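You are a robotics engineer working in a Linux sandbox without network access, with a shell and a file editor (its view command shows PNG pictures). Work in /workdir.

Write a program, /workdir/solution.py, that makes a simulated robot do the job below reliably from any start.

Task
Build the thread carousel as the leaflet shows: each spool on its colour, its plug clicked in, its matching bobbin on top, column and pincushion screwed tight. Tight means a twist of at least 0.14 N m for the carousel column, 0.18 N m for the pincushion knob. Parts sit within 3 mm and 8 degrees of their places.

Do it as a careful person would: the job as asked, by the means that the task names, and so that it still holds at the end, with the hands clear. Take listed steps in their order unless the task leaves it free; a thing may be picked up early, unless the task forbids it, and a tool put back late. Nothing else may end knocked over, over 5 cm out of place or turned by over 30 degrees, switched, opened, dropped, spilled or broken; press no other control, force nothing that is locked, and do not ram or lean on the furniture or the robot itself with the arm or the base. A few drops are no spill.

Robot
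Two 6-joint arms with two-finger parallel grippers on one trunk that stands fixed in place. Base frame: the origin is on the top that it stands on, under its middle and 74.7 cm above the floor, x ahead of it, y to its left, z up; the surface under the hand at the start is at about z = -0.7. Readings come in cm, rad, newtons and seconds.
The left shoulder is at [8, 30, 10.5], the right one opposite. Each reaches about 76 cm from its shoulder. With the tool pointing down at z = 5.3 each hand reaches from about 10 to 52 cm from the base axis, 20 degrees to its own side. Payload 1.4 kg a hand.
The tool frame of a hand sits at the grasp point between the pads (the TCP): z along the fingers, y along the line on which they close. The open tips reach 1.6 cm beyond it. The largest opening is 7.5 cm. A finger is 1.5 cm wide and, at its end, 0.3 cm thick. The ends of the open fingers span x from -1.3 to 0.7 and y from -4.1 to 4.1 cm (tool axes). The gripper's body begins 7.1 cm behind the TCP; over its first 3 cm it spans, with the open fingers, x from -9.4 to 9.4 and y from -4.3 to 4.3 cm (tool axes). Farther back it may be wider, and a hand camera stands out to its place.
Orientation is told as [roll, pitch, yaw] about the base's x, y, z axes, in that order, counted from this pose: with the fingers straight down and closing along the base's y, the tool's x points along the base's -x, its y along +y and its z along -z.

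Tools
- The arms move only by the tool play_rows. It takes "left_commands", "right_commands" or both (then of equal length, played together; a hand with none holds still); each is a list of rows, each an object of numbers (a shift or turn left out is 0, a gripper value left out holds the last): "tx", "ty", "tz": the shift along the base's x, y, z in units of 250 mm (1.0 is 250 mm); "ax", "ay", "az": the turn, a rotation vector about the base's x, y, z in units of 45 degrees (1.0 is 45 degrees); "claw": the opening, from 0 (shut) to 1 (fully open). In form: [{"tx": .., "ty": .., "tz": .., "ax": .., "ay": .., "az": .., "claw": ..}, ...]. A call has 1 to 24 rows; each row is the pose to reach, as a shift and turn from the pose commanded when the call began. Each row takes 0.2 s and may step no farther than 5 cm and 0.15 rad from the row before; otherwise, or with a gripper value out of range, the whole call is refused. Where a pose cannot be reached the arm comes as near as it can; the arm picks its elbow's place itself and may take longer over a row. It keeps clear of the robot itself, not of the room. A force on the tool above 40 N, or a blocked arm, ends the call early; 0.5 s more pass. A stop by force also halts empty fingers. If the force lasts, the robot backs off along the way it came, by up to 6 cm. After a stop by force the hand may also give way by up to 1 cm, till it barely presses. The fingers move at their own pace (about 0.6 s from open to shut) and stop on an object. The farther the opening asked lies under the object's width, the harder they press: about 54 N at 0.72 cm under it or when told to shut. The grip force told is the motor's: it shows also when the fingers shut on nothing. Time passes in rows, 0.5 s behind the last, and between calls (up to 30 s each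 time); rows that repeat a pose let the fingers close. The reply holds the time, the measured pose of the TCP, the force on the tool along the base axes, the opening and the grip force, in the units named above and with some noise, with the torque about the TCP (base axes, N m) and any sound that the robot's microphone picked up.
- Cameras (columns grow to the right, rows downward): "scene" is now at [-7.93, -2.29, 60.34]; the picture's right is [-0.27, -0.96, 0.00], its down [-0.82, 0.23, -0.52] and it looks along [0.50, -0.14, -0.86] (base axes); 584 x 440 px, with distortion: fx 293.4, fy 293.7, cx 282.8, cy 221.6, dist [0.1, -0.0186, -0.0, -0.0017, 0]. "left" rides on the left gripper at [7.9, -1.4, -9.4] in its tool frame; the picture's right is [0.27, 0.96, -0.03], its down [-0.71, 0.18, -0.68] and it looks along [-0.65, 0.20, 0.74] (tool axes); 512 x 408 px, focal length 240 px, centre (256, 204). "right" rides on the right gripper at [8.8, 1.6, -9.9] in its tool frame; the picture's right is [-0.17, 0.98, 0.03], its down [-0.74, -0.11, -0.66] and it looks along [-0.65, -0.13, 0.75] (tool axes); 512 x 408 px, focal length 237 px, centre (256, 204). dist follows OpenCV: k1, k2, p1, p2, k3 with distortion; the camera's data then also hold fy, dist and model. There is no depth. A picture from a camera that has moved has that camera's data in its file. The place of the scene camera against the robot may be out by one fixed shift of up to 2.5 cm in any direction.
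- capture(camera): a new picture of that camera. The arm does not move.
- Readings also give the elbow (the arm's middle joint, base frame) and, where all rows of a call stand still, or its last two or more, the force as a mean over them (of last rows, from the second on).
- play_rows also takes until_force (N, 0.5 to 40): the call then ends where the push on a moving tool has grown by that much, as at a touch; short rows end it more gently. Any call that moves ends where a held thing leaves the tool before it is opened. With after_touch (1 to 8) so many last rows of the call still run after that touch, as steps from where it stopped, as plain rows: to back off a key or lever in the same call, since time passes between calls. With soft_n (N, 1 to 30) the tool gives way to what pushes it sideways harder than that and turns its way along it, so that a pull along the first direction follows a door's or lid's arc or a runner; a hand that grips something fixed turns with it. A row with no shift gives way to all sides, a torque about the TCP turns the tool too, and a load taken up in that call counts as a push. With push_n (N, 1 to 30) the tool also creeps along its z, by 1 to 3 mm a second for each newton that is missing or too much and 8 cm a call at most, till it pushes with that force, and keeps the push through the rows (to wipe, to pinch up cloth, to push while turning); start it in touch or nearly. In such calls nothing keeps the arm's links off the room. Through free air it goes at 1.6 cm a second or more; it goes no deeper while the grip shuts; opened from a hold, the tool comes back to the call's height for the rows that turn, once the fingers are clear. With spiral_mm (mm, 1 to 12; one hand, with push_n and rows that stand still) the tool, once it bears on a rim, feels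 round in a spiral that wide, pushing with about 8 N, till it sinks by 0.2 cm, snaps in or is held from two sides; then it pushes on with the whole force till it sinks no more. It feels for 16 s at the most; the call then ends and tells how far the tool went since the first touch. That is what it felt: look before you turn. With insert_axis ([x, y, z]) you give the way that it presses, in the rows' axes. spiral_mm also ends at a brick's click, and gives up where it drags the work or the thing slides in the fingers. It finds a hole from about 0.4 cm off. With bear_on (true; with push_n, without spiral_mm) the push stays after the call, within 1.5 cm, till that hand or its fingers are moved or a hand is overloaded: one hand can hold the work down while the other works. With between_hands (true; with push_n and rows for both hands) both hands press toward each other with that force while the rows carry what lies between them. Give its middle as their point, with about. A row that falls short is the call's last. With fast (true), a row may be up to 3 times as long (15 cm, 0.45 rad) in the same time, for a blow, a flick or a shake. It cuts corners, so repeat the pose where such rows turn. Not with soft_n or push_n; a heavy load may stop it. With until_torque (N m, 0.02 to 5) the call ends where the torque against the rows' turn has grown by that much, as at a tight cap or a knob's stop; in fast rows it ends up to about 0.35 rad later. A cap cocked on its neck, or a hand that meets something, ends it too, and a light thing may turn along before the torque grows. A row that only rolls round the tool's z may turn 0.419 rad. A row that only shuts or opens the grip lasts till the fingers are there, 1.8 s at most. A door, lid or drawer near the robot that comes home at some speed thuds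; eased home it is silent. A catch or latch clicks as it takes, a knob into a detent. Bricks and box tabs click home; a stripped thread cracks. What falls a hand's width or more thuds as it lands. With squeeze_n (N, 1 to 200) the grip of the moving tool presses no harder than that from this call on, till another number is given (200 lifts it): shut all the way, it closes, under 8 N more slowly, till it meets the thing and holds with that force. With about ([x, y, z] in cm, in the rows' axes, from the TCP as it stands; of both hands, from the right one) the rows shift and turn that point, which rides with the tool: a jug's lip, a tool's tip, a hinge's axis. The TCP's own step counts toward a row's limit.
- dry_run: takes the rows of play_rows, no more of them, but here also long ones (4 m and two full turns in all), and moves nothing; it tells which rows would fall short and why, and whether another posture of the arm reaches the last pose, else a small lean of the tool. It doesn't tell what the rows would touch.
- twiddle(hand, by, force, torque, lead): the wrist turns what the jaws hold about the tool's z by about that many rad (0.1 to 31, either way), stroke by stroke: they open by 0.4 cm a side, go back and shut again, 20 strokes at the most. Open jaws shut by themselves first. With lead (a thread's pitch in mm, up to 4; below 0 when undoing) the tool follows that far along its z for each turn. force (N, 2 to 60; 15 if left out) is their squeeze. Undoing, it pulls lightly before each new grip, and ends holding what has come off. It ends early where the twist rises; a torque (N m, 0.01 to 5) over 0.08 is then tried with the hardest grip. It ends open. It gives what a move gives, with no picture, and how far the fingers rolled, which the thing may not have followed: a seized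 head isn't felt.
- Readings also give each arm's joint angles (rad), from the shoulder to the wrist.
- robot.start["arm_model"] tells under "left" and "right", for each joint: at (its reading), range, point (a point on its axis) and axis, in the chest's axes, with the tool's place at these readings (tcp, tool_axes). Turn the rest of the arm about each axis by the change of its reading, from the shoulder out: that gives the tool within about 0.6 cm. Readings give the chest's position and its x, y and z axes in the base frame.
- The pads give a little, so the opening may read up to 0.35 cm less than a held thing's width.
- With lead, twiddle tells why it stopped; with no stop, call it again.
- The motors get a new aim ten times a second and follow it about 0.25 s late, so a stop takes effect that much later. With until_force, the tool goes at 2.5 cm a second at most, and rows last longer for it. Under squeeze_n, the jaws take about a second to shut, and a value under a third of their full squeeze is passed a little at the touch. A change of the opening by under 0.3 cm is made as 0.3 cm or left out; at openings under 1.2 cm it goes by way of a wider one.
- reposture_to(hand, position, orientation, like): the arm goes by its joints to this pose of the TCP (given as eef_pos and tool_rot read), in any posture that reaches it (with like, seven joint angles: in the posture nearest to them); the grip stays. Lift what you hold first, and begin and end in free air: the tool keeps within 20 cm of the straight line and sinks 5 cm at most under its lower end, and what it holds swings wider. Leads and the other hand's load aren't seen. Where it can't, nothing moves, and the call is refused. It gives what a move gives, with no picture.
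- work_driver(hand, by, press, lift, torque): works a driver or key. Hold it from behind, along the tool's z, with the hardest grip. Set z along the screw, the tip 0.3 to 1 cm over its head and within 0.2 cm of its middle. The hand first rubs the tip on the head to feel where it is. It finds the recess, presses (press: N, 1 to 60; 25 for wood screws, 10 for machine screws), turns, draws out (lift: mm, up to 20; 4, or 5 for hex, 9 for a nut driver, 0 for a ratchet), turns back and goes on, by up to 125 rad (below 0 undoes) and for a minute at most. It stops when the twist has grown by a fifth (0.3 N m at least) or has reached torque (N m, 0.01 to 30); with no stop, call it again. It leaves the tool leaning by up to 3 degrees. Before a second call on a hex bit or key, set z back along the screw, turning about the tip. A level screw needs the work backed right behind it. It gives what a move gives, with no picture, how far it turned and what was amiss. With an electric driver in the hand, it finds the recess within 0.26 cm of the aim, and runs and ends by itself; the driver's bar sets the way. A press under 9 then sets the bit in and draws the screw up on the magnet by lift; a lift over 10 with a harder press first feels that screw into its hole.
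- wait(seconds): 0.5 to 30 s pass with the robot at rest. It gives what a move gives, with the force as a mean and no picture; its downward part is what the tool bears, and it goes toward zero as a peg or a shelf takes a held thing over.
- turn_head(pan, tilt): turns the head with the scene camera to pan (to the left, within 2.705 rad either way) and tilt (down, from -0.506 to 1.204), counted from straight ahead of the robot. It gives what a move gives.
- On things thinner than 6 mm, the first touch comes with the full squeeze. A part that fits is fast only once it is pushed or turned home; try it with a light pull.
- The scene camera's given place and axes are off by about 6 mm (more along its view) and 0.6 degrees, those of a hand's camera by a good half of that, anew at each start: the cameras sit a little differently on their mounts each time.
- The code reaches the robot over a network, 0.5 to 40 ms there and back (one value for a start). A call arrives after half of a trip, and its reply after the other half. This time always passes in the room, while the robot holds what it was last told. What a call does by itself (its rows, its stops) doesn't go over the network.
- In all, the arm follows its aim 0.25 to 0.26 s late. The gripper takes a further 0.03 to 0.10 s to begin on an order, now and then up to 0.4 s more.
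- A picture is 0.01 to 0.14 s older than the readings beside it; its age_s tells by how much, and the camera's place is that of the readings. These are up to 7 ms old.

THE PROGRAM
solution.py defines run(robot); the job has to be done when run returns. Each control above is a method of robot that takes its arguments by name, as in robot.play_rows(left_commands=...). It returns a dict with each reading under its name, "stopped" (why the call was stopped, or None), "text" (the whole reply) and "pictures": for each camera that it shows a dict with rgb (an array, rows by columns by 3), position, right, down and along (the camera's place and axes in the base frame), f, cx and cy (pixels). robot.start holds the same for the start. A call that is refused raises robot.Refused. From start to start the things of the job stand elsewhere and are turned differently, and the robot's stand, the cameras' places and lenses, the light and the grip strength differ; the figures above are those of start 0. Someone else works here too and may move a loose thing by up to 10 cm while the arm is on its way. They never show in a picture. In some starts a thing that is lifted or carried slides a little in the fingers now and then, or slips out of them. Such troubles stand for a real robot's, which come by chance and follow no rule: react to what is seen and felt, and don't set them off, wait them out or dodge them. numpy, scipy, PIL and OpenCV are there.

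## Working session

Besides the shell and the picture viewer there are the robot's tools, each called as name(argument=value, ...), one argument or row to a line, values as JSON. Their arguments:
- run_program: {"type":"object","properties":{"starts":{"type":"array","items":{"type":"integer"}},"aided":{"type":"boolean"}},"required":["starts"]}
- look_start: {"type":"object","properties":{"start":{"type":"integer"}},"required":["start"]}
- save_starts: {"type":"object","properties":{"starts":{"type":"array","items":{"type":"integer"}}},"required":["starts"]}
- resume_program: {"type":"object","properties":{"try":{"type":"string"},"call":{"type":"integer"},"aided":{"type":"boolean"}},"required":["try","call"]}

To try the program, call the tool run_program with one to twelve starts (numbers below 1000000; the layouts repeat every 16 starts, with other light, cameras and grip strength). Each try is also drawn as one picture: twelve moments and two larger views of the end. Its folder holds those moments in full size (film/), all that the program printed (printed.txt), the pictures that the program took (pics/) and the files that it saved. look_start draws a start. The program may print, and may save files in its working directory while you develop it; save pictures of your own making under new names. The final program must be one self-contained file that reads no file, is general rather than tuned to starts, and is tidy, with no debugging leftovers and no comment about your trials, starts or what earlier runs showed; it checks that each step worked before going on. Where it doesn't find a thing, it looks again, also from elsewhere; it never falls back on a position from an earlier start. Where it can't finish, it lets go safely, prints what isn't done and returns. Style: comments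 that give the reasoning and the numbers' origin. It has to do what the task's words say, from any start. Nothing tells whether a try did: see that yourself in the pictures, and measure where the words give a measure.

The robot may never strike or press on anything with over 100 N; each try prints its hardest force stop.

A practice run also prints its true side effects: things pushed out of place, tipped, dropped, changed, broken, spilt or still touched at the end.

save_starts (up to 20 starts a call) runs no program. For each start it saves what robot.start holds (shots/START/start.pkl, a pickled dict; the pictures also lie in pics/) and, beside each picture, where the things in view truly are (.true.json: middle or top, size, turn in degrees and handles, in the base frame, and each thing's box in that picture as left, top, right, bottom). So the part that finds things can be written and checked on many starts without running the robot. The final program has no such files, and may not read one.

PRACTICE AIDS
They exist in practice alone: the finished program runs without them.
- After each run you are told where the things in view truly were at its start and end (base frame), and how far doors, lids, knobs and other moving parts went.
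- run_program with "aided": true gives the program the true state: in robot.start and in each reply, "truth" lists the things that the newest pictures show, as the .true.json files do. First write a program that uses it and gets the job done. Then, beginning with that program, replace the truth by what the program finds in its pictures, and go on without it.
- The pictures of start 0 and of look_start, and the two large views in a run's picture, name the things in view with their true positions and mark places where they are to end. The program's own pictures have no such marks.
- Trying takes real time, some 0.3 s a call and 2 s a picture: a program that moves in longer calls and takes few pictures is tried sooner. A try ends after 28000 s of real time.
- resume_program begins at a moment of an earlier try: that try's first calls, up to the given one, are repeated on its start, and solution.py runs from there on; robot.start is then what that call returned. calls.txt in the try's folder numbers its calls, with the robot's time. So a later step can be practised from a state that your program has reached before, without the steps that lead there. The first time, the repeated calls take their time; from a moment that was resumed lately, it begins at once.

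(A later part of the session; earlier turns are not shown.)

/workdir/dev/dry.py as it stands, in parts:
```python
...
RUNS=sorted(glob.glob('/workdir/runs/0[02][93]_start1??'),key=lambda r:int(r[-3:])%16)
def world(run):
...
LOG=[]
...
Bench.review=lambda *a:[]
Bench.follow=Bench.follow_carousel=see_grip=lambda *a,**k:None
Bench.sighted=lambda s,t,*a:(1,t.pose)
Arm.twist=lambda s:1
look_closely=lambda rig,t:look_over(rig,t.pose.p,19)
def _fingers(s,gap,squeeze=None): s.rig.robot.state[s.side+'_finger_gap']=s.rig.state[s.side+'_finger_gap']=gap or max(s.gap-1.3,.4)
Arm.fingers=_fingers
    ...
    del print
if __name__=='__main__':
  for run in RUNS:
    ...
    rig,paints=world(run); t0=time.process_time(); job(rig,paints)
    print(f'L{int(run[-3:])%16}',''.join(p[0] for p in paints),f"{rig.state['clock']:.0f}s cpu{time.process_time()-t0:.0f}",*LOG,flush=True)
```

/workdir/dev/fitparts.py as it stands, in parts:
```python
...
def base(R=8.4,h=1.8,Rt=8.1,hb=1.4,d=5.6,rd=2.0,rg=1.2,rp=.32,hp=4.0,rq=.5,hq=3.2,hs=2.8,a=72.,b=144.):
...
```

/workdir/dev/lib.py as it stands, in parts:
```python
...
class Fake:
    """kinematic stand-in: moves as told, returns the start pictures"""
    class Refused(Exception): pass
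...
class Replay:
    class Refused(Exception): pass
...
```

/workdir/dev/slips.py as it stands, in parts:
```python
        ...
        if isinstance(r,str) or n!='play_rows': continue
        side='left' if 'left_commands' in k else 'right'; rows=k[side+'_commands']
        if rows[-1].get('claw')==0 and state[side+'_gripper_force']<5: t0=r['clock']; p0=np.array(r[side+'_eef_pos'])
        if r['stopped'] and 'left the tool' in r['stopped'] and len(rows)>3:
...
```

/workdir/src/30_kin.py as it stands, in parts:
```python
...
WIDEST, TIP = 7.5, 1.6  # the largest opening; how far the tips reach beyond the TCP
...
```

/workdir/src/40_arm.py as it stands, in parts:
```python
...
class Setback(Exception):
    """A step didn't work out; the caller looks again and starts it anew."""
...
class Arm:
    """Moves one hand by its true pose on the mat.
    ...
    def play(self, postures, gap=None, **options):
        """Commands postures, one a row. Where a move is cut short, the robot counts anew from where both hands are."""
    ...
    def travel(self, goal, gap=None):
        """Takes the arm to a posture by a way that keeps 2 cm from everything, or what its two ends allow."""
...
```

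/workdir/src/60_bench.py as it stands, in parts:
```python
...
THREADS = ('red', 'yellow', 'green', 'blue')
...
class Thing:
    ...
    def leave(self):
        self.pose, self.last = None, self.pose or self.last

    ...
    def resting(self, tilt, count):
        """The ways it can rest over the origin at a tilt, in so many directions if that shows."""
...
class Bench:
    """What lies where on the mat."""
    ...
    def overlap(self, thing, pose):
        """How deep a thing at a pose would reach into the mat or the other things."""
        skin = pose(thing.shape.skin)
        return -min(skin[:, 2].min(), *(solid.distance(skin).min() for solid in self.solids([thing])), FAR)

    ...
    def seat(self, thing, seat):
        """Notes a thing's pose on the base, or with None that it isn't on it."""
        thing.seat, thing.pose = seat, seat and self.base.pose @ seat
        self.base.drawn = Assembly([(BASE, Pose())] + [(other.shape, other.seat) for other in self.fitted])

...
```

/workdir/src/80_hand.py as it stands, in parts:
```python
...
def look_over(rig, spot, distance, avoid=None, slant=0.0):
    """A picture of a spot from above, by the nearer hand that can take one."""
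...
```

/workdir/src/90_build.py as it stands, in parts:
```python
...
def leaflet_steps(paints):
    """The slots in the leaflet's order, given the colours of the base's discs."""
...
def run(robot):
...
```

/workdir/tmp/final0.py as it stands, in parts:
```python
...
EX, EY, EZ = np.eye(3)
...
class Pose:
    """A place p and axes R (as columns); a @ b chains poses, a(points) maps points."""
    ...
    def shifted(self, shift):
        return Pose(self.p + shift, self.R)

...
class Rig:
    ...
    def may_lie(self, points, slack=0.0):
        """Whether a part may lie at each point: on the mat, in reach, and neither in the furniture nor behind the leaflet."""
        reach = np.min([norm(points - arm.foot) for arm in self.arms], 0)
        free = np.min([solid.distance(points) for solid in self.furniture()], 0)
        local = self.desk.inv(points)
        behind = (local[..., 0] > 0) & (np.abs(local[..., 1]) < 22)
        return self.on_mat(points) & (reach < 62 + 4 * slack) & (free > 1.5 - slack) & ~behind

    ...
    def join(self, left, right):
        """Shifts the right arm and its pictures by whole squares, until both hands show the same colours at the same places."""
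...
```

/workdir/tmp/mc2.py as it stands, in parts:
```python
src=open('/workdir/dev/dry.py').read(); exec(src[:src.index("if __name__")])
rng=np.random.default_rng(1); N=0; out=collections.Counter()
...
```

```bash
cd /workdir && cat src/50_rig.py dev/lib.py
```

```text
# ---------------------------------------------------------------- the robot on its mat

# The leaflet is an A3 card that leans back by 30 degrees; its frame is at the middle of its lower edge.
CARD = np.array([(0, -21, 0), (0, 21, 0), (0, 21, 29.7), (0, -21, 29.7)])
LEAFLET = Wire([chain(CARD[[0, 1, 2, 3, 0]], 1.0)], 0.8)
MAT_HALF, MAT_FRONT, MAT_BACK = 56, -59, 18  # the mat's edges from the leaflet's foot, less 3 cm
# Spots round an arm's foot (bearing toward the other arm, reach) whose pictures overlap to cover all that it reaches.
SURVEY = ((-0.75, 32), (-0.35, 50), (0.1, 55), (0.55, 50), (0.05, 29), (0, 11), (1.35, 25), (0.75, 30))


class Rig:
    """The robot's two arms, where it stands on the mat, and what is around it."""

    def __init__(self, robot):
        self.robot, self.state, self.sounds = robot, dict(robot.start), []
        ruling = sum(ruling_of(View(robot.start['pictures'][side])) for side in ('left', 'right'))
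        self.stand = Pose(0.5 * EZ, turn(-np.angle(ruling) / 4 * EZ))  # the robot's base frame on the mat
        self.arms = [Arm(self, 'left'), Arm(self, 'right')]
        self.bench = Bench(self)
        self.leaflet = None
        self.attempt, self.failures = (None, None), []  # arm and posture of the latest approach, and of those that went wrong

    def call(self, name, **arguments):
        try:
            reply = getattr(self.robot, name)(**arguments)
        except self.robot.Refused as refusal:
            raise Setback(f'the robot refused: {refusal}') from refusal
        self.state.update(reply)
        self.sounds += [str(reply[key]) for key in reply if 'sound' in key or 'heard' in key]
        return reply

    @property
    def clicked(self):
        return any('snap' in sound or 'click' in sound for sound in self.sounds)

    @property
    def desk(self):
        """A frame on the mat, square to it, at the middle of the leaflet's foot."""
        return Pose(self.stand(self.leaflet.p) * [1, 1, 0])

    def fixtures(self):
        """The head camera's mast with its foot, and each arm's plate and first motor."""
        solids = [Solid(self.stand, 5.2, 3), Solid.rod(self.stand.p, self.stand(MAST), 2.6)]
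        for arm in self.arms:
            plate = self.stand @ Pose(arm.chain.foot - EZ)
            solids += [Solid(plate, 4.25, 11, 1), Solid(plate, 3.7, 11)]
        return solids

    def furniture(self):
        solids = self.fixtures()
        if self.leaflet:
            solids += [Solid(self.stand @ self.leaflet @ Pose((4, 0, 14)), 4.1, 21.1, 16),
                       Solid(self.desk.shifted(80 * EY), 200, 10, 200)]  # the wall, 10 cm or more left of the mat
        return solids

    def obstacles(self, but=()):
        solids, base = [Solid(Pose(-10 * EZ), 300, 300, 10)] + self.furniture() + self.bench.solids(but), self.bench.base
        if base.last and not base.pose:  # someone has moved it, by 10 cm at most
            solids += [Solid(s.pose, s.half[0] + 10, s.half[1]) for t in [base] + self.bench.fitted for s in t.shape.solids(t.last)]
        return solids

    def on_mat(self, points):
        local = self.desk.inv(points)
        return (np.abs(local[..., 1]) < MAT_HALF) & (local[..., 0] > MAT_FRONT) & (local[..., 0] < MAT_BACK)

    def may_lie(self, points, slack=0.0):
        """Whether a part may lie at each point: on the mat, in reach, and neither in the furniture nor behind the leaflet."""
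        reach = np.min([norm(points - arm.foot) for arm in self.arms], 0)
        free = np.min([solid.distance(points) for solid in self.furniture()], 0)
        local = self.desk.inv(points)
        behind = (local[..., 0] > 0) & (np.abs(local[..., 1]) < 22)
        return self.on_mat(points) & (reach < 62 + 4 * slack) & (free > 1.5 - slack) & ~behind

    def mat_spots(self):
        """Points 3 cm apart before the robot, wherever a part may lie."""
        spots = self.stand(lattice(66, 3) + 69 * EX) * [1, 1, 0]
        return spots[self.may_lie(spots)]

    def find_leaflet(self):
        """Looks for the leaflet with the head camera: it is in the arms' way, and it tells where the wall is."""
        for pan, tilt in ((0, 0.8), (0.35, 0.8), (-0.35, 0.8), (0, 0.6)):
            self.call('turn_head', pan=pan, tilt=tilt)
            view = View(self.robot.capture(camera='scene')['pictures']['scene'])
            guesses = [Pose((55, 0, 0.5), turn(yaw * DEG * EZ) @ self.stand.R.T @ turn(30 * DEG * EY))
                       for yaw in range(-12, 13, 2)]
            poses = [fit([view], LEAFLET, pose, [3, 3, 0.7, 0.02, 0.03, 0.1], reaches=(6, 4, 3, 2, 2))
                     for _, pose in view.search(LEAFLET, guesses, lattice(32, 0.7), blur=2)[:4]]
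            pose = max(poses, key=lambda pose: view.scores(LEAFLET, pose)[0])
            if view.scores(LEAFLET, pose)[0] > 0.55:
                self.leaflet = pose
                return
        raise Setback('the leaflet is not to be seen')

    def refine_leaflet(self, views):
        """The head camera is good to 3 cm only, and parts stand that near the leaflet."""
        pose = self.stand @ self.leaflet
        for view in views:
            view.sight = np.minimum(view.frame(), view.arm.shape().sight(view))
        shifts = lattice(5, 0.3)
        foot = Pose((*pose.p[:2], 0.45), swing(EY, unit(pose.R[:, 1] * [1, 1, 0])) @ turn(30 * DEG * EY))
        guesses = [foot.turned(yaw * DEG * EZ, foot.p) for yaw in (-3, -1.5, 0, 1.5, 3)]
        scores = np.array([sum(view.scores(LEAFLET, guess, shifts, 2) for view in views) for guess in guesses])
        k, j = np.unravel_index(scores.argmax(), scores.shape)
        pose = fit(views, LEAFLET, guesses[k].shifted(shifts[j]), [1, 1, 0.02, 0, 0, 0.03], reaches=(5, 3, 2))
        self.leaflet = self.stand.inv @ pose
        for view in views:
            view.arm.screen(view)

    def set_up(self):
        """Finds the cameras on their brackets, the leaflet, and the arms' errors. Gives pictures of the whole mat."""
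        for arm in self.arms:
            arm.travel(arm.rest, WIDEST)
        self.find_leaflet()
        surveys = [self.survey(arm) for arm in self.arms]
        left, right = map(self.calibrate, self.arms, surveys)
        self.join(left, right)
        self.refine_leaflet(left + right)
        return left + right

    def survey(self, arm):
        """Pictures of an arm's half of the mat from some 30 cm up."""
        arm.other.park()
        spots = [self.stand(arm.chain.foot + reach * heading(np.array(bearing * arm.inward))) for bearing, reach in SURVEY]
        return [view for spot in spots if self.on_mat(spot) and (view := arm.look_at(spot, 33))]

    def calibrate(self, arm, survey):
        """Fits an arm's errors to the camera poses that the grid gave. Gives the same pictures with their exact poses."""
        rough = [view for view in survey if view.anchored]
        if len(rough) < 3:
            raise Setback(f'the {arm.side} camera does not make out the mat')
        arm.find_camera([view.picture for view in survey])
        hands = [view.pose @ arm.camera.inv for view in rough]
        hubs = np.array([hand(-arm.chain.hand) for hand in hands])
        read = np.array([arm.chain.joints(view.posture)[3] for view in rough])
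        # The grid tells places only up to whole squares: take the stand at which all wrists agree on the squares' phase.
        stands = [self.stand.turned(yaw * EZ, self.stand.p) for yaw in np.arange(-9, 9, 0.2) * DEG]
        phases = np.array([np.exp(2j * np.pi / CELL * (hubs - stand(read))).sum(0) for stand in stands])
        best = np.abs(phases[:, :2]).sum(1).argmax()
        self.stand = stands[best].shifted(np.angle(phases[best]) * CELL / 2 / np.pi)
        for view, hand, squares in zip(rough, hands, np.round((hubs - self.stand(read)) / CELL)):
            arm.records.append((view.posture, hand.shifted(-squares * [CELL, CELL, 0])))
        arm.calibrate()
        return [arm.view_of(view.picture, view.posture) for view in survey]

    def join(self, left, right):
        """Shifts the right arm and its pictures by whole squares, until both hands show the same colours at the same places."""
        spots = self.stand(lattice(30, 0.6) + 35 * EX + EZ)

        def colours(views, spots):
            shown = np.array([view.shows(spots) & (norm(spots - view.pose.p) < 55) for view in views])
            maps = [view.colours(view.sight == FAR) for view in views]
            seen = [sample(np.dstack([m.real, m.imag]), view.project(spots)) for m, view in zip(maps, views)]
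            return (seen * shown[..., None]).sum(0) / (shown.sum(0)[:, None] + 0.5)

        shifts, known = lattice(2.3 * CELL, CELL), colours(left, spots)
        agreement = [np.sum(known * colours(right, spots - shift)) for shift in shifts]
        arm, shift = self.arms[1], shifts[np.argmax(agreement)]
        note('join', shift, np.sort(agreement)[::-1][:3] / np.max(agreement))
        arm.mount = arm.mount.shifted(shift)
        arm.records = [(posture, hand.shifted(shift)) for posture, hand in arm.records]
        for view in right:
            view.pose = view.pose.shifted(shift)
        self.find_stand()
        for arm in self.arms:
            arm.calibrate()

    def find_stand(self):
        """In their home postures, the hands are where they are read to within 3 mm; that ties the base frame down."""
        def between(left, right):
            return Pose((left + right) / 2, swing(EY, unit((left - right) * [1, 1, 0])))

        truly = between(*(arm.places(arm.home)[0] for arm in self.arms))
        self.stand = truly @ between(*(arm.chain.tool(arm.home)[0] for arm in self.arms)).inv
import glob,pickle,json,time,sys,os
for _f in sorted(glob.glob('/workdir/src/*.py')): exec(compile(open(_f).read(),_f,'exec'))
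np.set_printoptions(precision=2,suppress=True,linewidth=200)
def rpy(a): return Rotation.from_euler('xyz', a).as_matrix() @ DOWN
def crop(v,P,half,items=(),size=240,label='',g=.75):
    u,w=v.project(np.array(P,float)); h=half/v.grain(np.array(P,float)); k=-size/2/h; M=np.array([[k,0,size/2-k*u],[0,k,size/2-k*w]])
    im=cv2.warpAffine(v.rgb[...,::-1],M,(size,size),flags=cv2.INTER_CUBIC); im=(255*(im/255.)**g).astype(np.uint8)
    for it in items:
        for q in v.trace(it[0],it[1])[1]:
            x,y=np.round(M@np.r_[q,1]).astype(int)
            if 0<=x<size and 0<=y<size: im[y,x]=it[2] if len(it)>2 else (0,0,255)
    cv2.putText(im,str(label),(3,12),0,.42,(0,255,255),1); return im
def sheet(ims,c=8,o='/workdir/tmp/m.png'):
    ims=list(ims); c=min(c,len(ims))
    while len(ims)%c: ims.append(ims[0]*0)
    cv2.imwrite(o,np.vstack([np.hstack(ims[i:i+c]) for i in range(0,len(ims),c)]))
def last(k=-1): return sorted(glob.glob('/workdir/runs/*'),key=lambda s:int(os.path.basename(s).split('_')[0]))[k]
def load(run):
    f=open((run if os.path.isdir(str(run)) else glob.glob(f'/workdir/runs/{int(run):03d}_*')[0])+'/log.pkl','rb'); start=pickle.load(f); calls=[]
    while True:
        try: calls.append(pickle.load(f))
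        except Exception: return start,calls
class Fake:
    """kinematic stand-in: moves as told, returns the start pictures"""
    class Refused(Exception): pass
    def __init__(s,n):
        s.start=pickle.load(open(f'/workdir/shots/{n}/start.pkl','rb')); s.state={k:v for k,v in s.start.items() if k!='pictures'}; s.state['stopped']=None
    def capture(s,camera): return {'pictures':{camera:s.start['pictures'][camera]}}
    def turn_head(s,**k): return s.state
    def dry_run(s,**k): return {}
    def play_rows(s,**k):
        for side in ('left','right'):
            if side+'_commands' in k:
                r=k[side+'_commands'][-1]; s.state['clock']+=.5+.2*len(k[side+'_commands'])
                s.state[side+'_eef_pos']=np.array(s.state[side+'_eef_pos'])+25*np.array([r['tx'],r['ty'],r['tz']])
                R=turn(np.array([r['ax'],r['ay'],r['az']])*45*DEG)@rpy(s.state[side+'_tool_rot'])
                s.state[side+'_tool_rot']=Rotation.from_matrix(R@DOWN).as_euler('xyz')
        return s.state
class End(BaseException): pass
class Replay:
    class Refused(Exception): pass
    def __init__(s,run,upto=None): s.start,s.calls=load(run); s.n=0; s.upto=upto or len(s.calls); s.truth=s.start.get('truth')
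    def __getattr__(s,name):
        def call(**kw):
            if s.n>=s.upto: raise End('end')
            n,k,r=s.calls[s.n]
            if n!=name: raise End(f'diverged at {s.n}: {n} vs {name}')
            s.n+=1
            if isinstance(r,str): raise s.Refused(r)
            if r.get('truth'): s.truth=r['truth']
            return r
        return call
def shots(run):
    """(index, camera, picture, state, truth) of each capture"""
    start,calls=load(run); st=dict(start); out=[]
    for i,(n,k,r) in enumerate(calls):
        if isinstance(r,str) or n=='dry_run': continue
        if n=='capture': out.append((i+1,k['camera'],r['pictures'][k['camera']],dict(st),r.get('truth')))
        else: st.update(r)
    return start,out
def note(*a): print(*a)
def surveyed(run):
    """rig and views as after set_up, from a survey run's out.pkl, and the truth in the mat frame (roughly)"""
    V,P,A=pickle.load(open(run+'/out.pkl','rb')); rp=Replay(run); r=Rig(rp); r.stand=Pose(*P[0])@Pose((-6*('009_' in run),0,0)); r.leaflet=Pose(*P[1])
    for a,x in zip(r.arms,A): a.mount=Pose(x[0],x[1]); a.offsets=x[2]; a.camera=Pose(x[3],x[4])
    lf=r.stand@r.leaflet; r.find_stand(); r.leaflet=r.stand.inv@lf
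    views=[]
    for side,pic,p,R,sight in V:
        v=View(pic); v.pose=Pose(p,R); v.sight=sight; v.arm=r.arms[side=='right']; v.anchored=True; v.posture=v.arm.postures([v.pose@v.arm.camera.inv])[0]; views.append(v)
    T={}
    for t in rp.start['truth']+[t for n,k,x in rp.calls if n=='capture' for t in x['truth']]: T[(t['name'],*np.round(np.array(t['centre'])/1.5))]=t
    return r,views,list(T.values())
def with_rec():
    import __main__; exec(open('/workdir/dev/rec.py').read(), vars(__main__))
def aims(run, aim0=None):
    """per play_rows: side, aim pose, reply"""
    start,calls=load(run); aim=aim0 or {s:Pose(start[s+'_eef_pos'],rpy(start[s+'_tool_rot'])) for s in ('left','right')}; out=[]
    for i,(n,k,r) in enumerate(calls):
        if n!='play_rows' or isinstance(r,str): continue
        for s in aim:
            if s+'_commands' in k:
                w=k[s+'_commands'][-1]
                aim[s]=Pose(aim[s].p+25*np.array([w['tx'],w['ty'],w['tz']]),turn(np.array([w['ax'],w['ay'],w['az']])*45*DEG)@aim[s].R)
                if r['stopped']: aim[s]=Pose(r[s+'_eef_pos'],rpy(r[s+'_tool_rot']))
                out.append((i+1,s,aim[s],r))
    return out
def layout(n):
    """a rig in its own base frame with the bench filled from the saved truth"""
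    rig=Rig(Fake(n)); T={}
    for f in glob.glob(f'/workdir/shots/{n}/**/*.true.json',recursive=True):
        J=json.load(open(f)); J=J if isinstance(J,list) else J['things']
        for t in J: T[(t['name'],*t['centre'])]=t
    T=list(T.values()); lf=[t for t in T if t['name']=='leaflet']
    yaw=(lf[0]['yaw']+90)*DEG if lf else 0
    rig.stand=Pose(0*EZ,turn(-yaw*EZ))
    for a in rig.arms: a.mount=rig.stand
    c=np.array(lf[0]['centre'] if lf else (80,0,0.))*[1,1,0]
    rig.leaflet=Pose(c-7.4*heading(np.array(yaw))+.45*EZ,turn(yaw*EZ)@turn(30*DEG*EY)); rng=np.random.default_rng(n)
    for t in T:
        for th in rig.bench.things:
            if th.pose is None and t['name'].endswith(th.kind) and (th.kind not in('spool','bobbin') or th.paint in t['name']):
                p=th.resting(next(iter(th.tilts)),1)[0]; y={'base':t['yaw']-90,'block':t['yaw']}.get(th.kind,rng.uniform(0,360))
                th.pose=rig.stand@p.turned(y*DEG*EZ,p.p).shifted(np.array(t['centre'])*[1,1,0]); break
    return rig

def seen(run, only=None):
    """{n: view} of a run, each with .rig as it was then, and .truth"""
    d=run if os.path.isdir(str(run)) else glob.glob(f'/workdir/runs/{int(run):03d}_*')[0]
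    G=dict(globals()); src=open('/workdir/dev/rec.py').read(); exec('RIG=[None]\n'+src[src.index('def _pp'):],G)
    st,calls=load(d); f=open(d+'/views.pkl','rb'); out={}
    class R: start={}
    while True:
        try: n,side,pose,anch,q,D=pickle.load(f)
        except EOFError: return out
        if only and n not in only: continue
        r=calls[n-1][2]; v=View(r['pictures'][side]); v.rig=G['restore'](R,D); v.arm=v.rig.arms[side=='right']; v.pose,v.anchored,v.posture,v.truth,v.n=Pose(*pose),anch,q,r.get('truth'),n
        v.arm.screen(v); out[n]=v

def align(rig,T):
    """true base frame -> mat frame, from the painted things"""
    P=[(np.array(x['centre']),t.pose.p) for t in rig.bench.things if t.pose and t.kind in('spool','bobbin','dish','base') for x in T if x['name'].endswith(t.kind) and (t.kind not in('spool','bobbin') or t.paint in x['name'])]
    a,b=map(np.array,zip(*P)); mk=lambda x:rig.stand.turned(x[2]*EZ,0*EZ).shifted([x[0],x[1],0])
    return mk(least_squares(lambda x:(mk(x)(a)-b)[:,:2].ravel(),np.zeros(3),loss='cauchy',f_scale=.3).x)

def ck(run, n):
    """the rig of a checkpoint, on a kinematic stand-in"""
    d=run if os.path.isdir(str(run)) else '/workdir/runs/'+run
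    G=dict(globals()); src=open('/workdir/dev/rec.py').read(); exec('RIG=[None]\n'+src[src.index('def _pp'):],G)
    D=pickle.load(open(f'{d}/ck{n:04d}.pkl','rb')); fk=Fake(0); fk.state={**D['state'],'stopped':None}; fk.start={**fk.start,**D['state']}
    rig=G['restore'](fk,D); slots=leaflet_steps(rig.extra[0])
    for s,(k,dn) in zip(slots,rig.extra[1]): s.thing,s.done=k and rig.bench.things[k],dn
    return rig,slots

def resurvey(run):
    """rig and views as after set_up, rebuilt from a whole try's log with the present code (cached)"""
    d=run if os.path.isdir(run) else '/workdir/runs/'+run; st,S=shots(d); f=open(d+'/views.pkl','rb'); rough=[]
    first=int(open(d+'/notes.txt').read().split('CHECKPOINT ')[1].split()[0])
    V=[v for v in seen(d,range(min(first,70)+1)).values() if not v.arm.records]; rig=V[-1].rig; rp=Replay(d,1); r0=Rig(rp)
    for a,b in zip(rig.arms,r0.arms): a.home=b.home
    for v in V: v.arm=rig.arms[v.arm.side=='right']
    rig.survey=lambda arm:[v for v in V if v.arm is arm]; rig.find_leaflet=lambda:None
    for a in rig.arms: a.travel=lambda *x:None
    views=rig.set_up(); T={}
    for t in [t for v in V for t in v.truth or []]: T[(t['name'],*np.round(np.array(t['centre'])/1.5))]=t
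    for v,o in zip(views,V): v.n=o.n
    return rig,views,list(T.values())
```

```bash
cd /workdir && cat src/40_arm.py
```

```text
# ---------------------------------------------------------------- an arm

class Setback(Exception):
    """A step didn't work out; the caller looks again and starts it anew."""


class NoWay(Setback):
    """The arm can't get there; it hasn't moved."""


class CutShort(Setback):
    """The robot ended a move early."""


STIFFNESS = np.array([80, 80, 80, 10, 10, 10])  # N m for each rad that a joint is behind its aim
MAST = np.array([-8.0, 0, 58])  # the top of the head camera's mast, which rises from the base frame's origin


def hiddenness(spots, eyes, solids):
    """For lines of sight: 0 if one passes the solids by 1.2 cm, up to 1.5 if it goes through one."""
    points = np.linspace(spots, eyes, 12)[1:-1]
    return np.clip(1.2 - np.min([solid.distance(points) for solid in solids], (0, 1)), 0, 1.5)


class Arm:
    """Moves one hand by its true pose on the mat.

    The readings are off by how the arm is mounted and by a fixed angle in each joint (mount and offsets, fitted to
    the pictures), and by some play and sag (residue, taken from the latest picture).
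    """

    def __init__(self, rig, side):
        start = rig.robot.start
        self.rig, self.side = rig, side
        self.inward = 1 if side == 'right' else -1  # the sense of a bearing toward the other arm
        self.chain = Chain(start['arm_model'][side], np.array(start['chest position']))
        self.home = self.posture
        self.aim = self.reading  # rows count from the pose last commanded, which the robot doesn't tell
        self.sure = False  # whether that guess has been checked
        self.mount, self.offsets, self.residue = rig.stand, np.zeros(6), Pose()
        self.records = []  # postures as read, each with the hand's pose as seen
        self.camera = self.reading.inv @ View(start['pictures'][side]).pose
        self.shapes = {}
        self.held, self.grip, self.planned = None, None, None  # the thing in the fingers; its pose in tool axes, true and meant

    def value(self, name):
        return self.rig.state[f'{self.side}_{name}']

    @property
    def other(self):
        return next(arm for arm in self.rig.arms if arm is not self)

    @property
    def gap(self):
        return self.value('finger_gap')

    @property
    def reading(self):
        return Pose(self.value('eef_pos'), Rotation.from_euler('xyz', self.value('tool_rot')).as_matrix() @ DOWN)

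    @property
    def posture(self):
        reading = self.reading
        return self.chain.posture(reading.p, reading.R)

    @property
    def pose(self):
        return Pose(*self.places(self.posture))

    @property
    def foot(self):
        return self.mount(self.chain.foot)

    def places(self, postures):
        """The hand's true place and axes at postures as read."""
        p, R = self.chain.tool(postures + self.offsets)
        return self.mount(p) + self.residue.p, self.residue.R @ self.mount.R @ R

    def postures(self, poses):
        """The postures, as read, at which the hand truly has these poses."""
        back = self.mount.inv
        p, R = np.array([pose.p for pose in poses]), np.array([pose.R for pose in poses])
        return self.chain.posture(back(p - self.residue.p), back.R @ self.residue.R.T @ R, self.chain.low[2]) - self.offsets

    def margin(self, postures):
        return np.minimum(self.chain.margin(postures), self.chain.margin(postures + self.offsets))

    def shape(self, gap=None):
        gap = round(self.gap if gap is None else gap, 1)
        if gap not in self.shapes:
            self.shapes[gap] = HandShape(gap, self.camera)
        return self.shapes[gap]

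    # ---- clearance

    def limbs(self, posture=None):
        """The arm as solids, for the other one to keep clear of: its links, then its hand."""
        posture = self.posture if posture is None else posture
        shoulder, elbow, wrist, hub = self.mount(self.chain.joints(posture))
        hand, hinge = Pose(*self.places(posture)), self.mount.R @ self.chain.hinge(posture)
        return [Solid.rod(shoulder, elbow, 4.5), Solid.rod(elbow, wrist, 6), Solid.rod(wrist, hub, 4),
                Solid.rod(hub, hub + 6 * hinge, 3.5), Solid.rod(hub, hand((-4.4, 0, -11)), 3.5),
                Solid.rod(hand((-2, 0, -12)), hand(self.camera.p), 2.4),
                Solid(hand @ Pose((-4, 0, -6.5)), 5.4, self.gap / 2 + 4, 4),
                Solid(hand @ Pose((-1.7, 0, -0.5)), 2.4, self.gap / 2 + 1, 2.1)]

    def clearance(self, postures, solids=(), gap=None, load=None):
        """How near the hand, its load and the forearm come to the solids and to the robot itself."""
        balls = self.shape(gap).balls
        if load is not None:
            balls = np.vstack([balls, np.c_[load, np.zeros(len(load))]])
        shoulder, elbow, wrist, hub = self.chain.joints(postures).swapaxes(0, 1)
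        forearm = np.stack([hub + 5.5 * self.chain.hinge(postures), *np.linspace(wrist, elbow, 4)], 1)
        radii = np.r_[balls[:, 3], 4, 4, 5, 6, 6]

        def spread(p, R, forearm):
            return np.concatenate([p[:, None] + balls[:, :3] @ R.transpose(0, 2, 1), forearm], 1)

        # The robot guards its own body by the readings. These sizes are where dry_run draws the line.
        hand, link = spread(*self.chain.tool(postures), forearm[:, :1]), unit(elbow - shoulder)[:, None]
        body = [Solid(Pose(self.chain.foot), 4.1, 10.6, 6.5), Solid(Pose(), 6.2, 4), Solid.rod(0 * MAST, MAST, 3.7)]
        spokes = hand - shoulder[:, None]
        along = np.clip((spokes * link).sum(2), 0, self.chain.lengths[0])[..., None]
        gaps = [norm(spokes - along * link) - 3.2, norm(spokes) - 4.1] + [solid.distance(hand) for solid in body]
        nearest = (np.min(gaps, 0) - radii[:-4]).min(1)
        p, R = self.places(postures)
        points = spread(p, R, self.mount(forearm))
        for solid in solids:
            rows = np.minimum(solid.distance(p - 7 * R[:, :, 2]) - 15, solid.distance(points[:, -4]) - 32) < nearest
            if rows.any():
                nearest[rows] = np.minimum(nearest[rows], (solid.distance(points[rows]) - radii).min(1))
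        return nearest

    def load(self):
        """Points over the held thing, in tool axes."""
        return None if self.held is None else np.vstack([s.corners()[::3] for s in self.held.shape.solids(self.grip)])

    # ---- moving

    def rows(self, postures):
        p, R = self.chain.tool(np.array(postures))
        turns = turn_of(R @ self.aim.R.T)
        for before, vector in zip(turns, turns[1:]):  # the robot blends the vectors, so they must not flip at half a turn
            if norm(vector - before) > np.pi:
                vector -= 2 * np.pi * unit(vector)
        moves = np.c_[(p - self.aim.p) / 25, turns / (45 * DEG)]
        return [dict(zip(('tx', 'ty', 'tz', 'ax', 'ay', 'az'), move)) for move in moves.tolist()]

    def play(self, postures, gap=None, **options):
        """Commands postures, one a row. Where a move is cut short, the robot counts anew from where both hands are."""
        for first in range(0, len(postures), 24):
            batch = postures[first:first + 24]
            rows = self.rows(batch)
            if gap is not None:
                rows[1:] = [dict(row, claw=float(np.clip(gap / WIDEST, 0, 1))) for row in rows[1:]]
            reply = self.rig.call('play_rows', **{f'{self.side}_commands': rows}, **options)
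            trouble = reply['stopped'] or next((reply[key] for key in reply if 'out of reach' in key), None)
            self.aim = Pose(*self.chain.tool(batch[-1]))
            for arm in self.rig.arms if trouble else ():
                arm.aim, arm.sure = arm.reading, False
            if self.held and self.gap < 0.15:
                thing, self.held = self.held, None
                thing.last = Pose((*self.pose.p[:2], thing.last.p[2]), thing.last.R)
                raise Setback(f'the {thing} slipped out of the fingers')
            if trouble:
                raise CutShort(f'the {self.side} arm stopped: {trouble}')

    def paced(self, stops, pace=1.0):
        """Postures along straight lines in joint space, no farther apart than a row may step (5 cm, 0.15 rad)."""
        postures = []
        for a, b in zip(stops, stops[1:]):
            p, R = self.chain.tool(np.linspace(a, b, 13))
            angle = norm(turn_of(R[1:] @ R[:-1].transpose(0, 2, 1))).max()
            count = int(12 * max(norm(np.diff(p, axis=0)).max() / 4.5, angle / 0.14) / pace) + 1
            postures += list(np.linspace(a, b, count + 1)[1:])
        return np.array(postures)

    @property
    def aimed(self):
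        return self.chain.posture(self.aim.p, self.aim.R)

    def routes(self, start, goal):
        """Ways to try, as postures to pass: straight, lifted from the shoulder, by the rest posture, then by chance."""
        def lifted(posture, by):
            return posture - by * np.eye(6)[1]

        def drawn_in(posture, roll):
            return np.r_[posture[0], self.rest[1:5], roll]

        yield []
        for by in (0.12, 0.25, 0.4, -0.25, 0.6, -0.5):
            yield [lifted((start + goal) / 2, by)]
            yield [lifted(start, by), lifted(goal, by)]
        yield [drawn_in(start, start[5]), drawn_in(goal, goal[5])]
        chance = np.random.default_rng(0)
        for wide in np.linspace(0.15, 0.7, 120):
            yield [lifted(end, wide / 2) + wide * chance.normal(size=6) * [0.5, 0.5, 0.7, 0.7, 0.7, 1] for end in (start, goal)]

    def travel(self, goal, gap=None):
        """Takes the arm to a posture by a way that keeps 2 cm from everything, or what its two ends allow."""
        start, load, solids = self.aimed, self.load(), self.rig.obstacles() + self.other.limbs()
        if gap and gap < self.gap - 0.15:  # the fingers close first and open last, so that the hand travels narrow
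            self.play([start] * 2, gap)
        if self.other.held is not None:
            solids += self.other.held.shape.solids(self.other.pose @ self.other.grip)
        ends = self.clearance(np.array([start, goal]), solids, load=load)
        best = (-FAR, None)
        for stops in self.routes(start, goal) if ends[1] > -0.5 else ():
            stops = [start, *(np.clip(stop, self.chain.low + 0.05, self.chain.high - 0.05) for stop in stops), goal]
            way = self.paced(stops, 0.4)
            gone = np.cumsum(norm(np.diff(self.chain.tool(np.vstack([start, way]))[0], axis=0)))
            wanted = np.minimum(2.0, np.minimum(ends[0] + 0.15 * gone, ends[1] + 0.15 * (gone[-1] - gone)) - 0.3)
            spare = (self.clearance(way, solids, load=load) - wanted).min()
            if spare > max(best[0], -1.0) and self.can_do(way[np.linspace(0, len(way) - 1, min(len(way), 24)).astype(int)]):
                best = (spare, stops)
            if best[0] >= 0:
                break
        if best[1] is None:
            raise NoWay(f'the {self.side} arm finds no free way')
        way = [start, *self.paced(best[1])]
        self.play([*way[:-1], goal + 0.3 * (way[-2] - goal), goal])  # the last step is split, to come in gently
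        if gap and gap > self.gap + 0.15:
            self.play([goal] * 2, gap)
        if not self.sure:  # in free air, the hand comes to rest at the commanded pose
            self.shake_down([goal])
            self.aim, self.sure = self.reading, True

    def can_do(self, postures):
        """Asks the robot, which knows its own body better than the solids here."""
        try:
            reply = self.rig.robot.dry_run(**{f'{self.side}_commands': self.rows(postures)})
        except self.rig.robot.Refused:
            return False
        return not any('fall short' in key for key in reply)

    @property
    def rest(self):
        """Drawn back and raised, the hand over the arm's own part of the mat."""
        return np.array([0.15 * self.inward, -2.25, 2.0, -0.25, 0, 0])

    def park(self):
        if norm(self.aimed - self.rest) > 0.08:
            with contextlib.suppress(NoWay):  # the other arm then has to get round it
                self.travel(self.rest)

    def line(self, goal, step=1.5):
        """Postures along the straight line to a pose."""
        start = self.pose
        if start.angle_to(goal) > 0.5:
            raise Setback('a short move would turn the hand farther than was planned')
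        count = int(max(norm(goal.p - start.p) / step, start.angle_to(goal) / 0.09)) + 1
        postures = self.postures([start.toward(goal, (k + 1) / count) for k in range(count)])
        return np.clip(postures, self.chain.low, self.chain.high - 0.025)

    @property
    def dead_band(self):
        """How far friction holds each joint short of its aim (rad), as read after slow moves. It grows with the load."""
        reach = norm((self.chain.joints(self.aimed)[3] - self.chain.foot)[:2])
        return np.array([0.006, 0.004 + 0.00033 * reach, 0.011, 0.011, 0.011, 0.009])

    def track(self, postures, **options):
        """Passes through postures, each joint aimed ahead by what its friction holds it back."""
        lead = 0.8 * self.dead_band * np.tanh(np.diff(np.vstack([self.posture, postures]), axis=0) / 0.002)
        aims = np.clip(postures + lead, self.chain.low, self.chain.high)
        self.play(self.paced([self.aimed, *aims], 3 if options.get('fast') else 1), **options)

    def glide(self, goal, step=1.5):
        self.track(self.line(goal, step))

    def draw_up(self, height):
        """Raises the hand, and where the arm's own foot is in the way, takes it outward too."""
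        out = unit((self.pose.p - self.foot) * [1, 1, 0])
        goals = [self.pose.shifted(height * unit(EZ + slant * out)) for slant in (0, 0.4, 1, 2.5, -0.5)]
        self.glide(next((goal for goal in goals if self.can_do(self.line(goal, 0.8))), goals[0]), 0.8)

    def follow(self, poses, **options):
        self.track(self.postures(poses[1:]), **options)

    def push(self, posture, force):
        """Bears down with a force (N) on what the hand touches at a posture: each joint is aimed ahead by its share."""
        aim = posture - force * self.chain.jacobian(posture, self.chain.tool(posture)[0])[:, 2] / 100 / STIFFNESS
        self.play(self.paced([*np.linspace(self.aimed, aim, 4), *self.shiver([aim, aim], 0.8, 0.4)]))

    def drift(self, point):
        """The level direction in which a point of the hand gives way when it is pressed down on something."""
        shifts = self.chain.jacobian(self.posture, self.mount.inv(point))[:, :3]
        return unit(self.mount.R @ (shifts[:, 2] / STIFFNESS @ shifts) * [1, 1, 0])

    def twist(self):
        """The clockwise twist on what the hand grips (N m): the mean of the torque told and of what the roll joint's lag
        behind its aim amounts to. Both hold about 0.08 N m of the joint's own friction."""
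        return (self.value('moment')[2] + STIFFNESS[5] * (self.aimed - self.posture)[5] / -self.pose.axis[2]) / 2 - 0.08

    def shiver(self, postures, first, last):
        """Aims that swing about the postures by so many dead bands. This keeps each joint in the middle of its band,
        and the fingertips some 0.7 mm from their aim instead of 5. Neighbouring joints swing against each other."""
        size = np.linspace(first, last, len(postures)) * (-1.0) ** np.arange(len(postures))
        for share in (1, 0.5, 0):  # less where the robot would take the swing for running into itself
            aims = postures + share * np.outer(size, self.dead_band * [1, 1, -1, 1, -1, 1])
            if self.clearance(aims).min() > 1 or self.can_do(aims[-24:]):
                break
        if share < 1: note('SHIVER', share)
        return [*aims, postures[-1]]

    def shake_down(self, postures):
        self.play(self.paced([self.aimed, *postures[:-1], *self.shiver([postures[-1]] * 11, 2.2, 0.8)]))

    def settle(self, goal):
        """Brings the hand exactly to a nearby pose. A small miss is mostly chance, a large one mostly the load's sag."""
        postures, miss = self.line(goal), FAR
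        for _ in range(3):
            self.shake_down(postures)
            before, miss = miss, norm((self.reading.p - self.aim.p) * [1, 1, 0.6])
            note('settle', _, self.reading.p - self.aim.p, self.value('ft_force'))
            if miss > 0.8 * before > 0.2:  # no better, so it rests on something
                self.sure = False
                break
            self.aim, postures = self.aim.toward(self.reading, np.clip(3 * miss, 0.3, 0.85)), postures[-1:]
            if miss < 0.14:
                break

    def sink(self, goal, stir=0.0):
        """Creeps straight to a pose, or round it at a radius."""
        circle = stir * heading(np.arange(10) * 36 * DEG)
        postures = self.postures([goal.shifted(shift) for shift in circle] + [goal]) if stir else self.line(goal, 0.14)
        lead = 0.2 * self.dead_band * np.tanh((postures[-1] - self.posture) / 0.005)
        self.play(self.paced([self.aimed, *self.shiver([*(postures + lead), postures[-1], postures[-1]], 1.6, 1.3)]))

    def fingers(self, gap, squeeze=None):
        """Opens or shuts the fingers, after taking any strain off the arm."""
        self.play([self.posture] * 2, gap, **({'squeeze_n': squeeze} if squeeze else {}))

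    # ---- seeing

    def look(self):
        """Takes a picture, and from the mat's lines in it learns where the hand truly is."""
        view = self.view_of(self.rig.robot.capture(camera=self.side)['pictures'][self.side], self.posture)
        if view.anchored and self.records:
            hand = view.pose @ self.camera.inv
            if len(self.records) < 30 and min(norm(view.posture - posture) for posture, _ in self.records) > 0.4:
                self.records.append((view.posture, hand))
                self.calibrate()
            self.is_at(hand)
        return view

    def screen(self, view):
        """Marks what the gripper, the furniture and the arms hide in a picture."""
        view.sight = np.minimum(view.frame(), self.shape().sight(view))
        card = self.rig.stand @ self.rig.leaflet
        v, u = np.nonzero(view.patch(card(CARD), 4))
        depth = (card.p - view.pose.p) @ card.R[:, 0] / (view.rays(np.c_[u, v]) @ view.pose.R.T @ card.R[:, 0])
        view.sight[v, u] = np.minimum(view.sight[v, u], depth)
        for solid in self.rig.fixtures() + self.other.limbs()[:6] + self.limbs(view.posture)[:1]:
            view.screen(solid.corners())

    def view_of(self, picture, posture):
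        """A picture taken at a posture, with the camera's pose from the mat's lines if they show."""
        view = View(picture)
        view.arm, view.posture, view.pose = self, posture, Pose(*self.places(posture)) @ self.camera
        self.screen(view)
        strokes = strokes_of(view.rgb)
        places = view.on_plane(strokes.mean(1), 0)
        if len(strokes):
            strokes = strokes[view.past_load().past(self.rig.bench.solids()).shows(places) & self.rig.on_mat(places)]
        seen = pose_on_grid(view, strokes, *((0.3, 0.01) if self.records else (1.5, 0.07)))
        view.pose, view.anchored = seen or view.pose, seen is not None
        return view

    def calibrate(self):
        """Fits the arm's mount and its joints' offsets to the records; what is left is about 1 mm and 0.3 degrees."""
        postures, hands = zip(*self.records)
        seen_p, seen_R = np.array([hand.p for hand in hands]), np.array([hand.R for hand in hands])
        self.residue = Pose()

        def misses(x):
            self.mount = self.rig.stand.turned(x[3:6] * DEG, self.rig.stand(self.chain.foot)).shifted(x[:3])
            self.offsets = x[6:] * [0.1, 0.5, 0.5, 3, 3, 3] * DEG
            p, R = self.places(np.array(postures))
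            return np.r_[x, (p - seen_p).ravel() / 0.12, turn_of(R @ seen_R.transpose(0, 2, 1)).ravel() / 0.005]

        misses(least_squares(misses, np.zeros(12), loss='soft_l1', f_scale=2, max_nfev=12).x)

    def look_at(self, spot, distance, avoid=None, slant=0.0):
        """Takes a picture of a spot, if it can at a slant from straight above, and away from a direction to avoid."""
        ray = unit([-0.5, 0, 0.87])  # in tool axes: passes just before the fingertips
        axes = [turn(tilt) @ turn(yaw * EZ) @ DOWN for tilt in lattice(0.75, 0.25) for yaw in np.arange(18) * 20 * DEG]
        poses = [Pose(spot - R @ (self.camera.p + distance * ray), R) for R in axes]
        postures, rays = self.postures(poses), np.array(axes) @ ray
        cost = np.abs(np.arccos(-rays[:, 2]) - slant) * (1 + 3 * slant) + 0.12 * norm(postures - self.posture)
        if avoid is not None:
            cost -= 3 * np.minimum(norm(rays - avoid), 0.6)
        solids = self.rig.obstacles() + self.other.limbs()
        cost += hiddenness(spot - 3.5 * rays, spot - distance * rays, solids)
        for k in [k for k in np.argsort(cost) if self.margin(postures[k]) > 0.08][:60]:
            if self.clearance(postures[k:k + 1], solids, load=self.load())[0] > 3:
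                try:
                    self.travel(postures[k], None if self.held else WIDEST)
                    return self.look()
                except NoWay:
                    continue

    def is_at(self, pose):
        self.residue = Pose()
        model = self.pose
        self.residue = Pose(pose.p - model.p, pose.R @ model.R.T)

    def find_camera(self, pictures):
        """The camera sits some mm from where its data say; the open fingers in its pictures tell where."""
        fingers = Wire([chain(side, 0.15) for side in pair(FINGER_OUTLINE, self.gap)])
        views = [View(picture) for picture in pictures]
        for view in views:
            view.pose = self.camera
        guesses = [Pose(self.camera.axis * k) for k in np.arange(-1.2, 1.3, 0.3)]
        shifts = lattice(1.2, 0.06, *self.camera.R.T[:2])
        pose = max((view.search(fingers, guesses, shifts, blur=2)[0] for view in views[:3]), key=lambda r: r[0])[1]
        pose = fit(views, fingers, pose, [0.4] * 3 + [0.003] * 3, Pose(), reaches=(5, 3, 2, 1.5, 1.5))
        self.camera, self.shapes = pose.inv @ self.camera, {}
```

```bash
cd /workdir && cat > dev/fuzz.py <<'EOF'
"""the recovery logic under random mishaps; only crashes count"""
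import sys
_argv=sys.argv; 
_src=open('/workdir/dev/dry.py').read().split("if __name__")[0].replace("look_closely=lambda rig,t:look_over(rig,t.pose.p,19)\n","")
exec(_src)
import traceback
rng=np.random.default_rng(0); P=[1.]
def bad(p): return rng.random()<p*P[0]
def relocate(b,t):
    ref=t.last or t.home
    for _ in range(30):
        tilt=list(t.tilts)[0 if rng.random()<.7 else rng.integers(len(t.tilts))]
        ps=t.resting(tilt,12); p=ps[rng.integers(len(ps))].shifted(ref.p*[1,1,0]+np.r_[rng.normal(0,3,2),0])
        if b.rig.may_lie(p.p) and b.overlap(t,p)<.2: return p
def find_all(b,views,things):
    for t in things: t.pose=None if rng.random()<b.blind else relocate(b,t)
    for t in b.fitted: t.pose=b.base.pose and b.base.pose@t.seat
Bench.find_all=find_all
def find_perched(b,t,views,spot,reach): t.pose=relocate(b,t) if rng.random()<.3 else None
Bench.find_perched=find_perched
Bench.covered=lambda b,spots,v: rng.random(len(spots))<.2
def follow(b,t,v,afresh=False):
    t.pose.p
    if bad(.04): t.leave(); raise Setback('follow')
Bench.follow=follow
def review(b,v):
    out=[]
    for t in b.things[1:]:
        if t.pose and not t.seat and bad(.003):
            t.leave(); b.find_all([v],[t]); out.append(t)
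    return out
Bench.review=review
def fc(b,v):
    b.base.pose.p
    if bad(.02):
        for t in [b.base]+b.fitted: t.leave()
        raise Setback('carousel')
    for t in b.fitted: t.pose=b.base.pose@t.seat
Bench.follow_carousel=fc
def sighted(b,t,seat,v,play,rise):
    pose=b.base.pose@(t.seat or seat)
    if b.spell>0: b.spell-=1; return b.what,pose.shifted(b.high*EZ)
    if bad(.04): b.spell=rng.integers(6); b.what=[None,.1,.8][rng.integers(3)]; b.high=rng.random()*rise; return b.what,pose.shifted(b.high*EZ)
    return 1,pose
Bench.sighted=sighted
Thing.refit=lambda s,v,p,*a:(rng.random(),p)
def ends_misfit(v,p): return 0
_pr=Fake.play_rows
def play_rows(s,**k):
    if bad(.0005): raise s.Refused('fuzz')
    r=dict(_pr(s,**k)); side='left' if 'left_commands' in k else 'right'; a=s.rig.arms[side=='right']
    if a.held and bad(.012): r[side+'_finger_gap']=s.state[side+'_finger_gap']=0.; r['stopped']='slip'
    elif bad(.003): r['stopped']='force'
    return r
Fake.play_rows=play_rows
def _fingers(s,gap,squeeze=None):
    for d in (s.rig.robot.state,s.rig.state): d[s.side+'_gripper_force']=0 if gap else 50
    s.rig.robot.state[s.side+'_finger_gap']=s.rig.state[s.side+'_finger_gap']=min(gap or max(s.gap-1.3,.4),7.5)
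Arm.fingers=_fingers
def _push(s,q,f):
    if f==8: s.play([q])
    if f>15:
        s.rig.sounds.append('snap')
        for t in [t for t in s.rig.bench.fitted if t.kind=='plug' and t.seat.p[2]>7.2][:1]: s.rig.bench.seat(t,Pose((*t.seat.p[:2],PLUGZ)))
Arm.push=_push
PLUGZ=leaflet_steps(THREADS)[5].seat.p[2]
for seed in map(int,_argv[1:]):
    rng=np.random.default_rng(seed); rig,paints=world(RUNS[seed%len(RUNS)]); rig.robot.rig=rig; B=rig.bench
    B.blind=[.3,.6,.9][seed%3]; B.spell=0
    for t in B.things: t.home=t.pose
    t0=time.process_time(); out=[]
    Rig0=Rig; Rig=lambda robot:rig; rig.set_up=lambda:[a.travel(a.rest,WIDEST) for a in rig.arms] and []
    B.disc_paints=lambda v:paints; first=[1]
    B.find_all=lambda v,th:first.pop() if first else find_all(B,v,th)
    _print=print; print=lambda *a:out.append(a[0]); LOG.clear()
    try: run(rig.robot)
    except Exception: out.append('CRASH '+' < '.join(f'{f.name}:{f.lineno}' for f in traceback.extract_tb(sys.exc_info()[2])[:0:-1])+repr(sys.exc_info()[1]))
    del print; Rig=Rig0
    print(seed,len(out),f"{rig.state['clock']:.0f}s cpu{time.process_time()-t0:.0f}",*[o[:230] for o in out[-2:]],flush=True)
EOF
nproc; (for k in 0 1 2 3; do OMP_NUM_THREADS=1 timeout 560 python3 dev/fuzz.py $(seq $k 4 40) > tmp/fz$k.txt 2>&1 & done; wait); cat tmp/fz?.txt
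```

```text
2
0 6 465s cpu16 Setback: carousel. CRASH overlap:136 < relocate:14 < find_all:16 < <lambda>:74 < seek:59 < recover:182 < build:316 < run:341AttributeError("'Deck' object has no attribute 'skin'")
4 9 962s cpu90 Setback: carousel. CRASH overlap:136 < relocate:14 < find_all:16 < <lambda>:74 < seek:59 < recover:182 < build:316 < run:341AttributeError("'Deck' object has no attribute 'skin'")
8 2 399s cpu21 Setback: carousel. CRASH overlap:136 < relocate:14 < find_all:16 < <lambda>:74 < seek:59 < recover:182 < build:316 < run:341AttributeError("'Deck' object has no attribute 'skin'")
12 11 1342s cpu135 Setback: no picture shows the place of the thimble. The carousel is built.
1 2 40s cpu1 Setback: carousel. CRASH overlap:136 < relocate:14 < find_all:16 < <lambda>:74 < seek:59 < recover:182 < build:316 < run:341AttributeError("'Deck' object has no attribute 'skin'")
5 13 288s cpu18 Stopped: neither hand can carry the column. Not done: column, red spool, yellow spool, green spool, blue spool, red plug, yellow plug, green plug, blue plug, red bobbin, yellow bobbin, green bobbin, blue bobbin, thimble, dish, knob.
9 2 423s cpu23 Setback: the column slipped out of the fingers. CRASH overlap:136 < relocate:14 < find_all:16 < <lambda>:74 < review:30 < see_carousel:57 < press:176 < fill:290 < build:319 < run:341AttributeError("'Bar' object has no attribute 'skin'")
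13 2 15s cpu0 Stopped: the right arm stopped: force. Not done: column, red spool, yellow spool, green spool, blue spool, red plug, yellow plug, green plug, blue plug, red bobbin, yellow bobbin, green bobbin, blue bobbin, thimble, dish, knob.
17 8 903s cpu59 Setback: the base is not to be found. CRASH overlap:136 < relocate:14 < find_all:16 < <lambda>:74 < seek:59 < recover:182 < build:316 < run:341AttributeError("'Deck' object has no attribute 'skin'")
21 13 945s cpu51 Setback: carousel. CRASH overlap:136 < relocate:14 < find_all:16 < <lambda>:74 < seek:59 < recover:182 < build:316 < run:341AttributeError("'Deck' object has no attribute 'skin'")
25 2 7s cpu0 Stopped: the left arm stopped: force. Not done: column, red spool, yellow spool, green spool, blue spool, red plug, yellow plug, green plug, blue plug, red bobbin, yellow bobbin, green bobbin, blue bobbin, thimble, dish, knob.
29 11 1583s cpu53 Setback: carousel. CRASH overlap:136 < relocate:14 < find_all:16 < <lambda>:74 < seek:59 < recover:182 < build:316 < run:341AttributeError("'Deck' object has no attribute 'skin'")
33 2 154s cpu2 Setback: carousel. CRASH overlap:136 < relocate:14 < find_all:16 < <lambda>:74 < seek:59 < recover:182 < build:316 < run:341AttributeError("'Deck' object has no attribute 'skin'")
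37 2 587s cpu31 Setback: the knob has been moved. CRASH overlap:136 < relocate:14 < find_all:16 < <lambda>:74 < review:30 < see_carousel:57 < fit_on:128 < fill:286 < build:319 < run:341AttributeError("'Bar' object has no attribute 'skin'")
3 7 484s cpu40 Setback: carousel. CRASH overlap:136 < relocate:14 < find_all:16 < <lambda>:74 < seek:59 < recover:182 < build:316 < run:341AttributeError("'Deck' object has no attribute 'skin'")
7 3 27s cpu1 Setback: carousel. CRASH overlap:136 < relocate:14 < find_all:16 < <lambda>:74 < seek:59 < recover:182 < build:316 < run:341AttributeError("'Deck' object has no attribute 'skin'")
11 8 839s cpu49 Setback: carousel. CRASH overlap:136 < relocate:14 < find_all:16 < <lambda>:74 < seek:59 < recover:182 < build:316 < run:341AttributeError("'Deck' object has no attribute 'skin'")
15 2 273s cpu12 Setback: the left arm stopped: force. CRASH overlap:136 < relocate:14 < find_all:16 < <lambda>:74 < review:30 < see_carousel:57 < fit_on:128 < fill:286 < build:319 < run:341AttributeError("'Bar' object has no attribute 'skin'")
19 4 433s cpu15 Setback: carousel. CRASH overlap:136 < relocate:14 < find_all:16 < <lambda>:74 < seek:59 < recover:182 < build:316 < run:341AttributeError("'Deck' object has no attribute 'skin'")
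23 2 262s cpu10 Setback: carousel. CRASH overlap:136 < relocate:14 < find_all:16 < <lambda>:74 < seek:59 < recover:182 < build:316 < run:341AttributeError("'Deck' object has no attribute 'skin'")
27 3 603s cpu52 Setback: carousel. CRASH overlap:136 < relocate:14 < find_all:16 < <lambda>:74 < seek:59 < recover:182 < build:316 < run:341AttributeError("'Deck' object has no attribute 'skin'")
31 2 145s cpu1 Setback: carousel. CRASH overlap:136 < relocate:14 < find_all:16 < <lambda>:74 < seek:59 < recover:182 < build:316 < run:341AttributeError("'Deck' object has no attribute 'skin'")
35 2 12s cpu0 Stopped: the right arm stopped: force. Not done: column, red spool, yellow spool, green spool, blue spool, red plug, yellow plug, green plug, blue plug, red bobbin, yellow bobbin, green bobbin, blue bobbin, thimble, dish, knob.
39 3 206s cpu7 Setback: carousel. CRASH overlap:136 < relocate:14 < find_all:16 < <lambda>:74 < seek:59 < recover:182 < build:316 < run:341AttributeError("'Deck' object has no attribute 'skin'")
```

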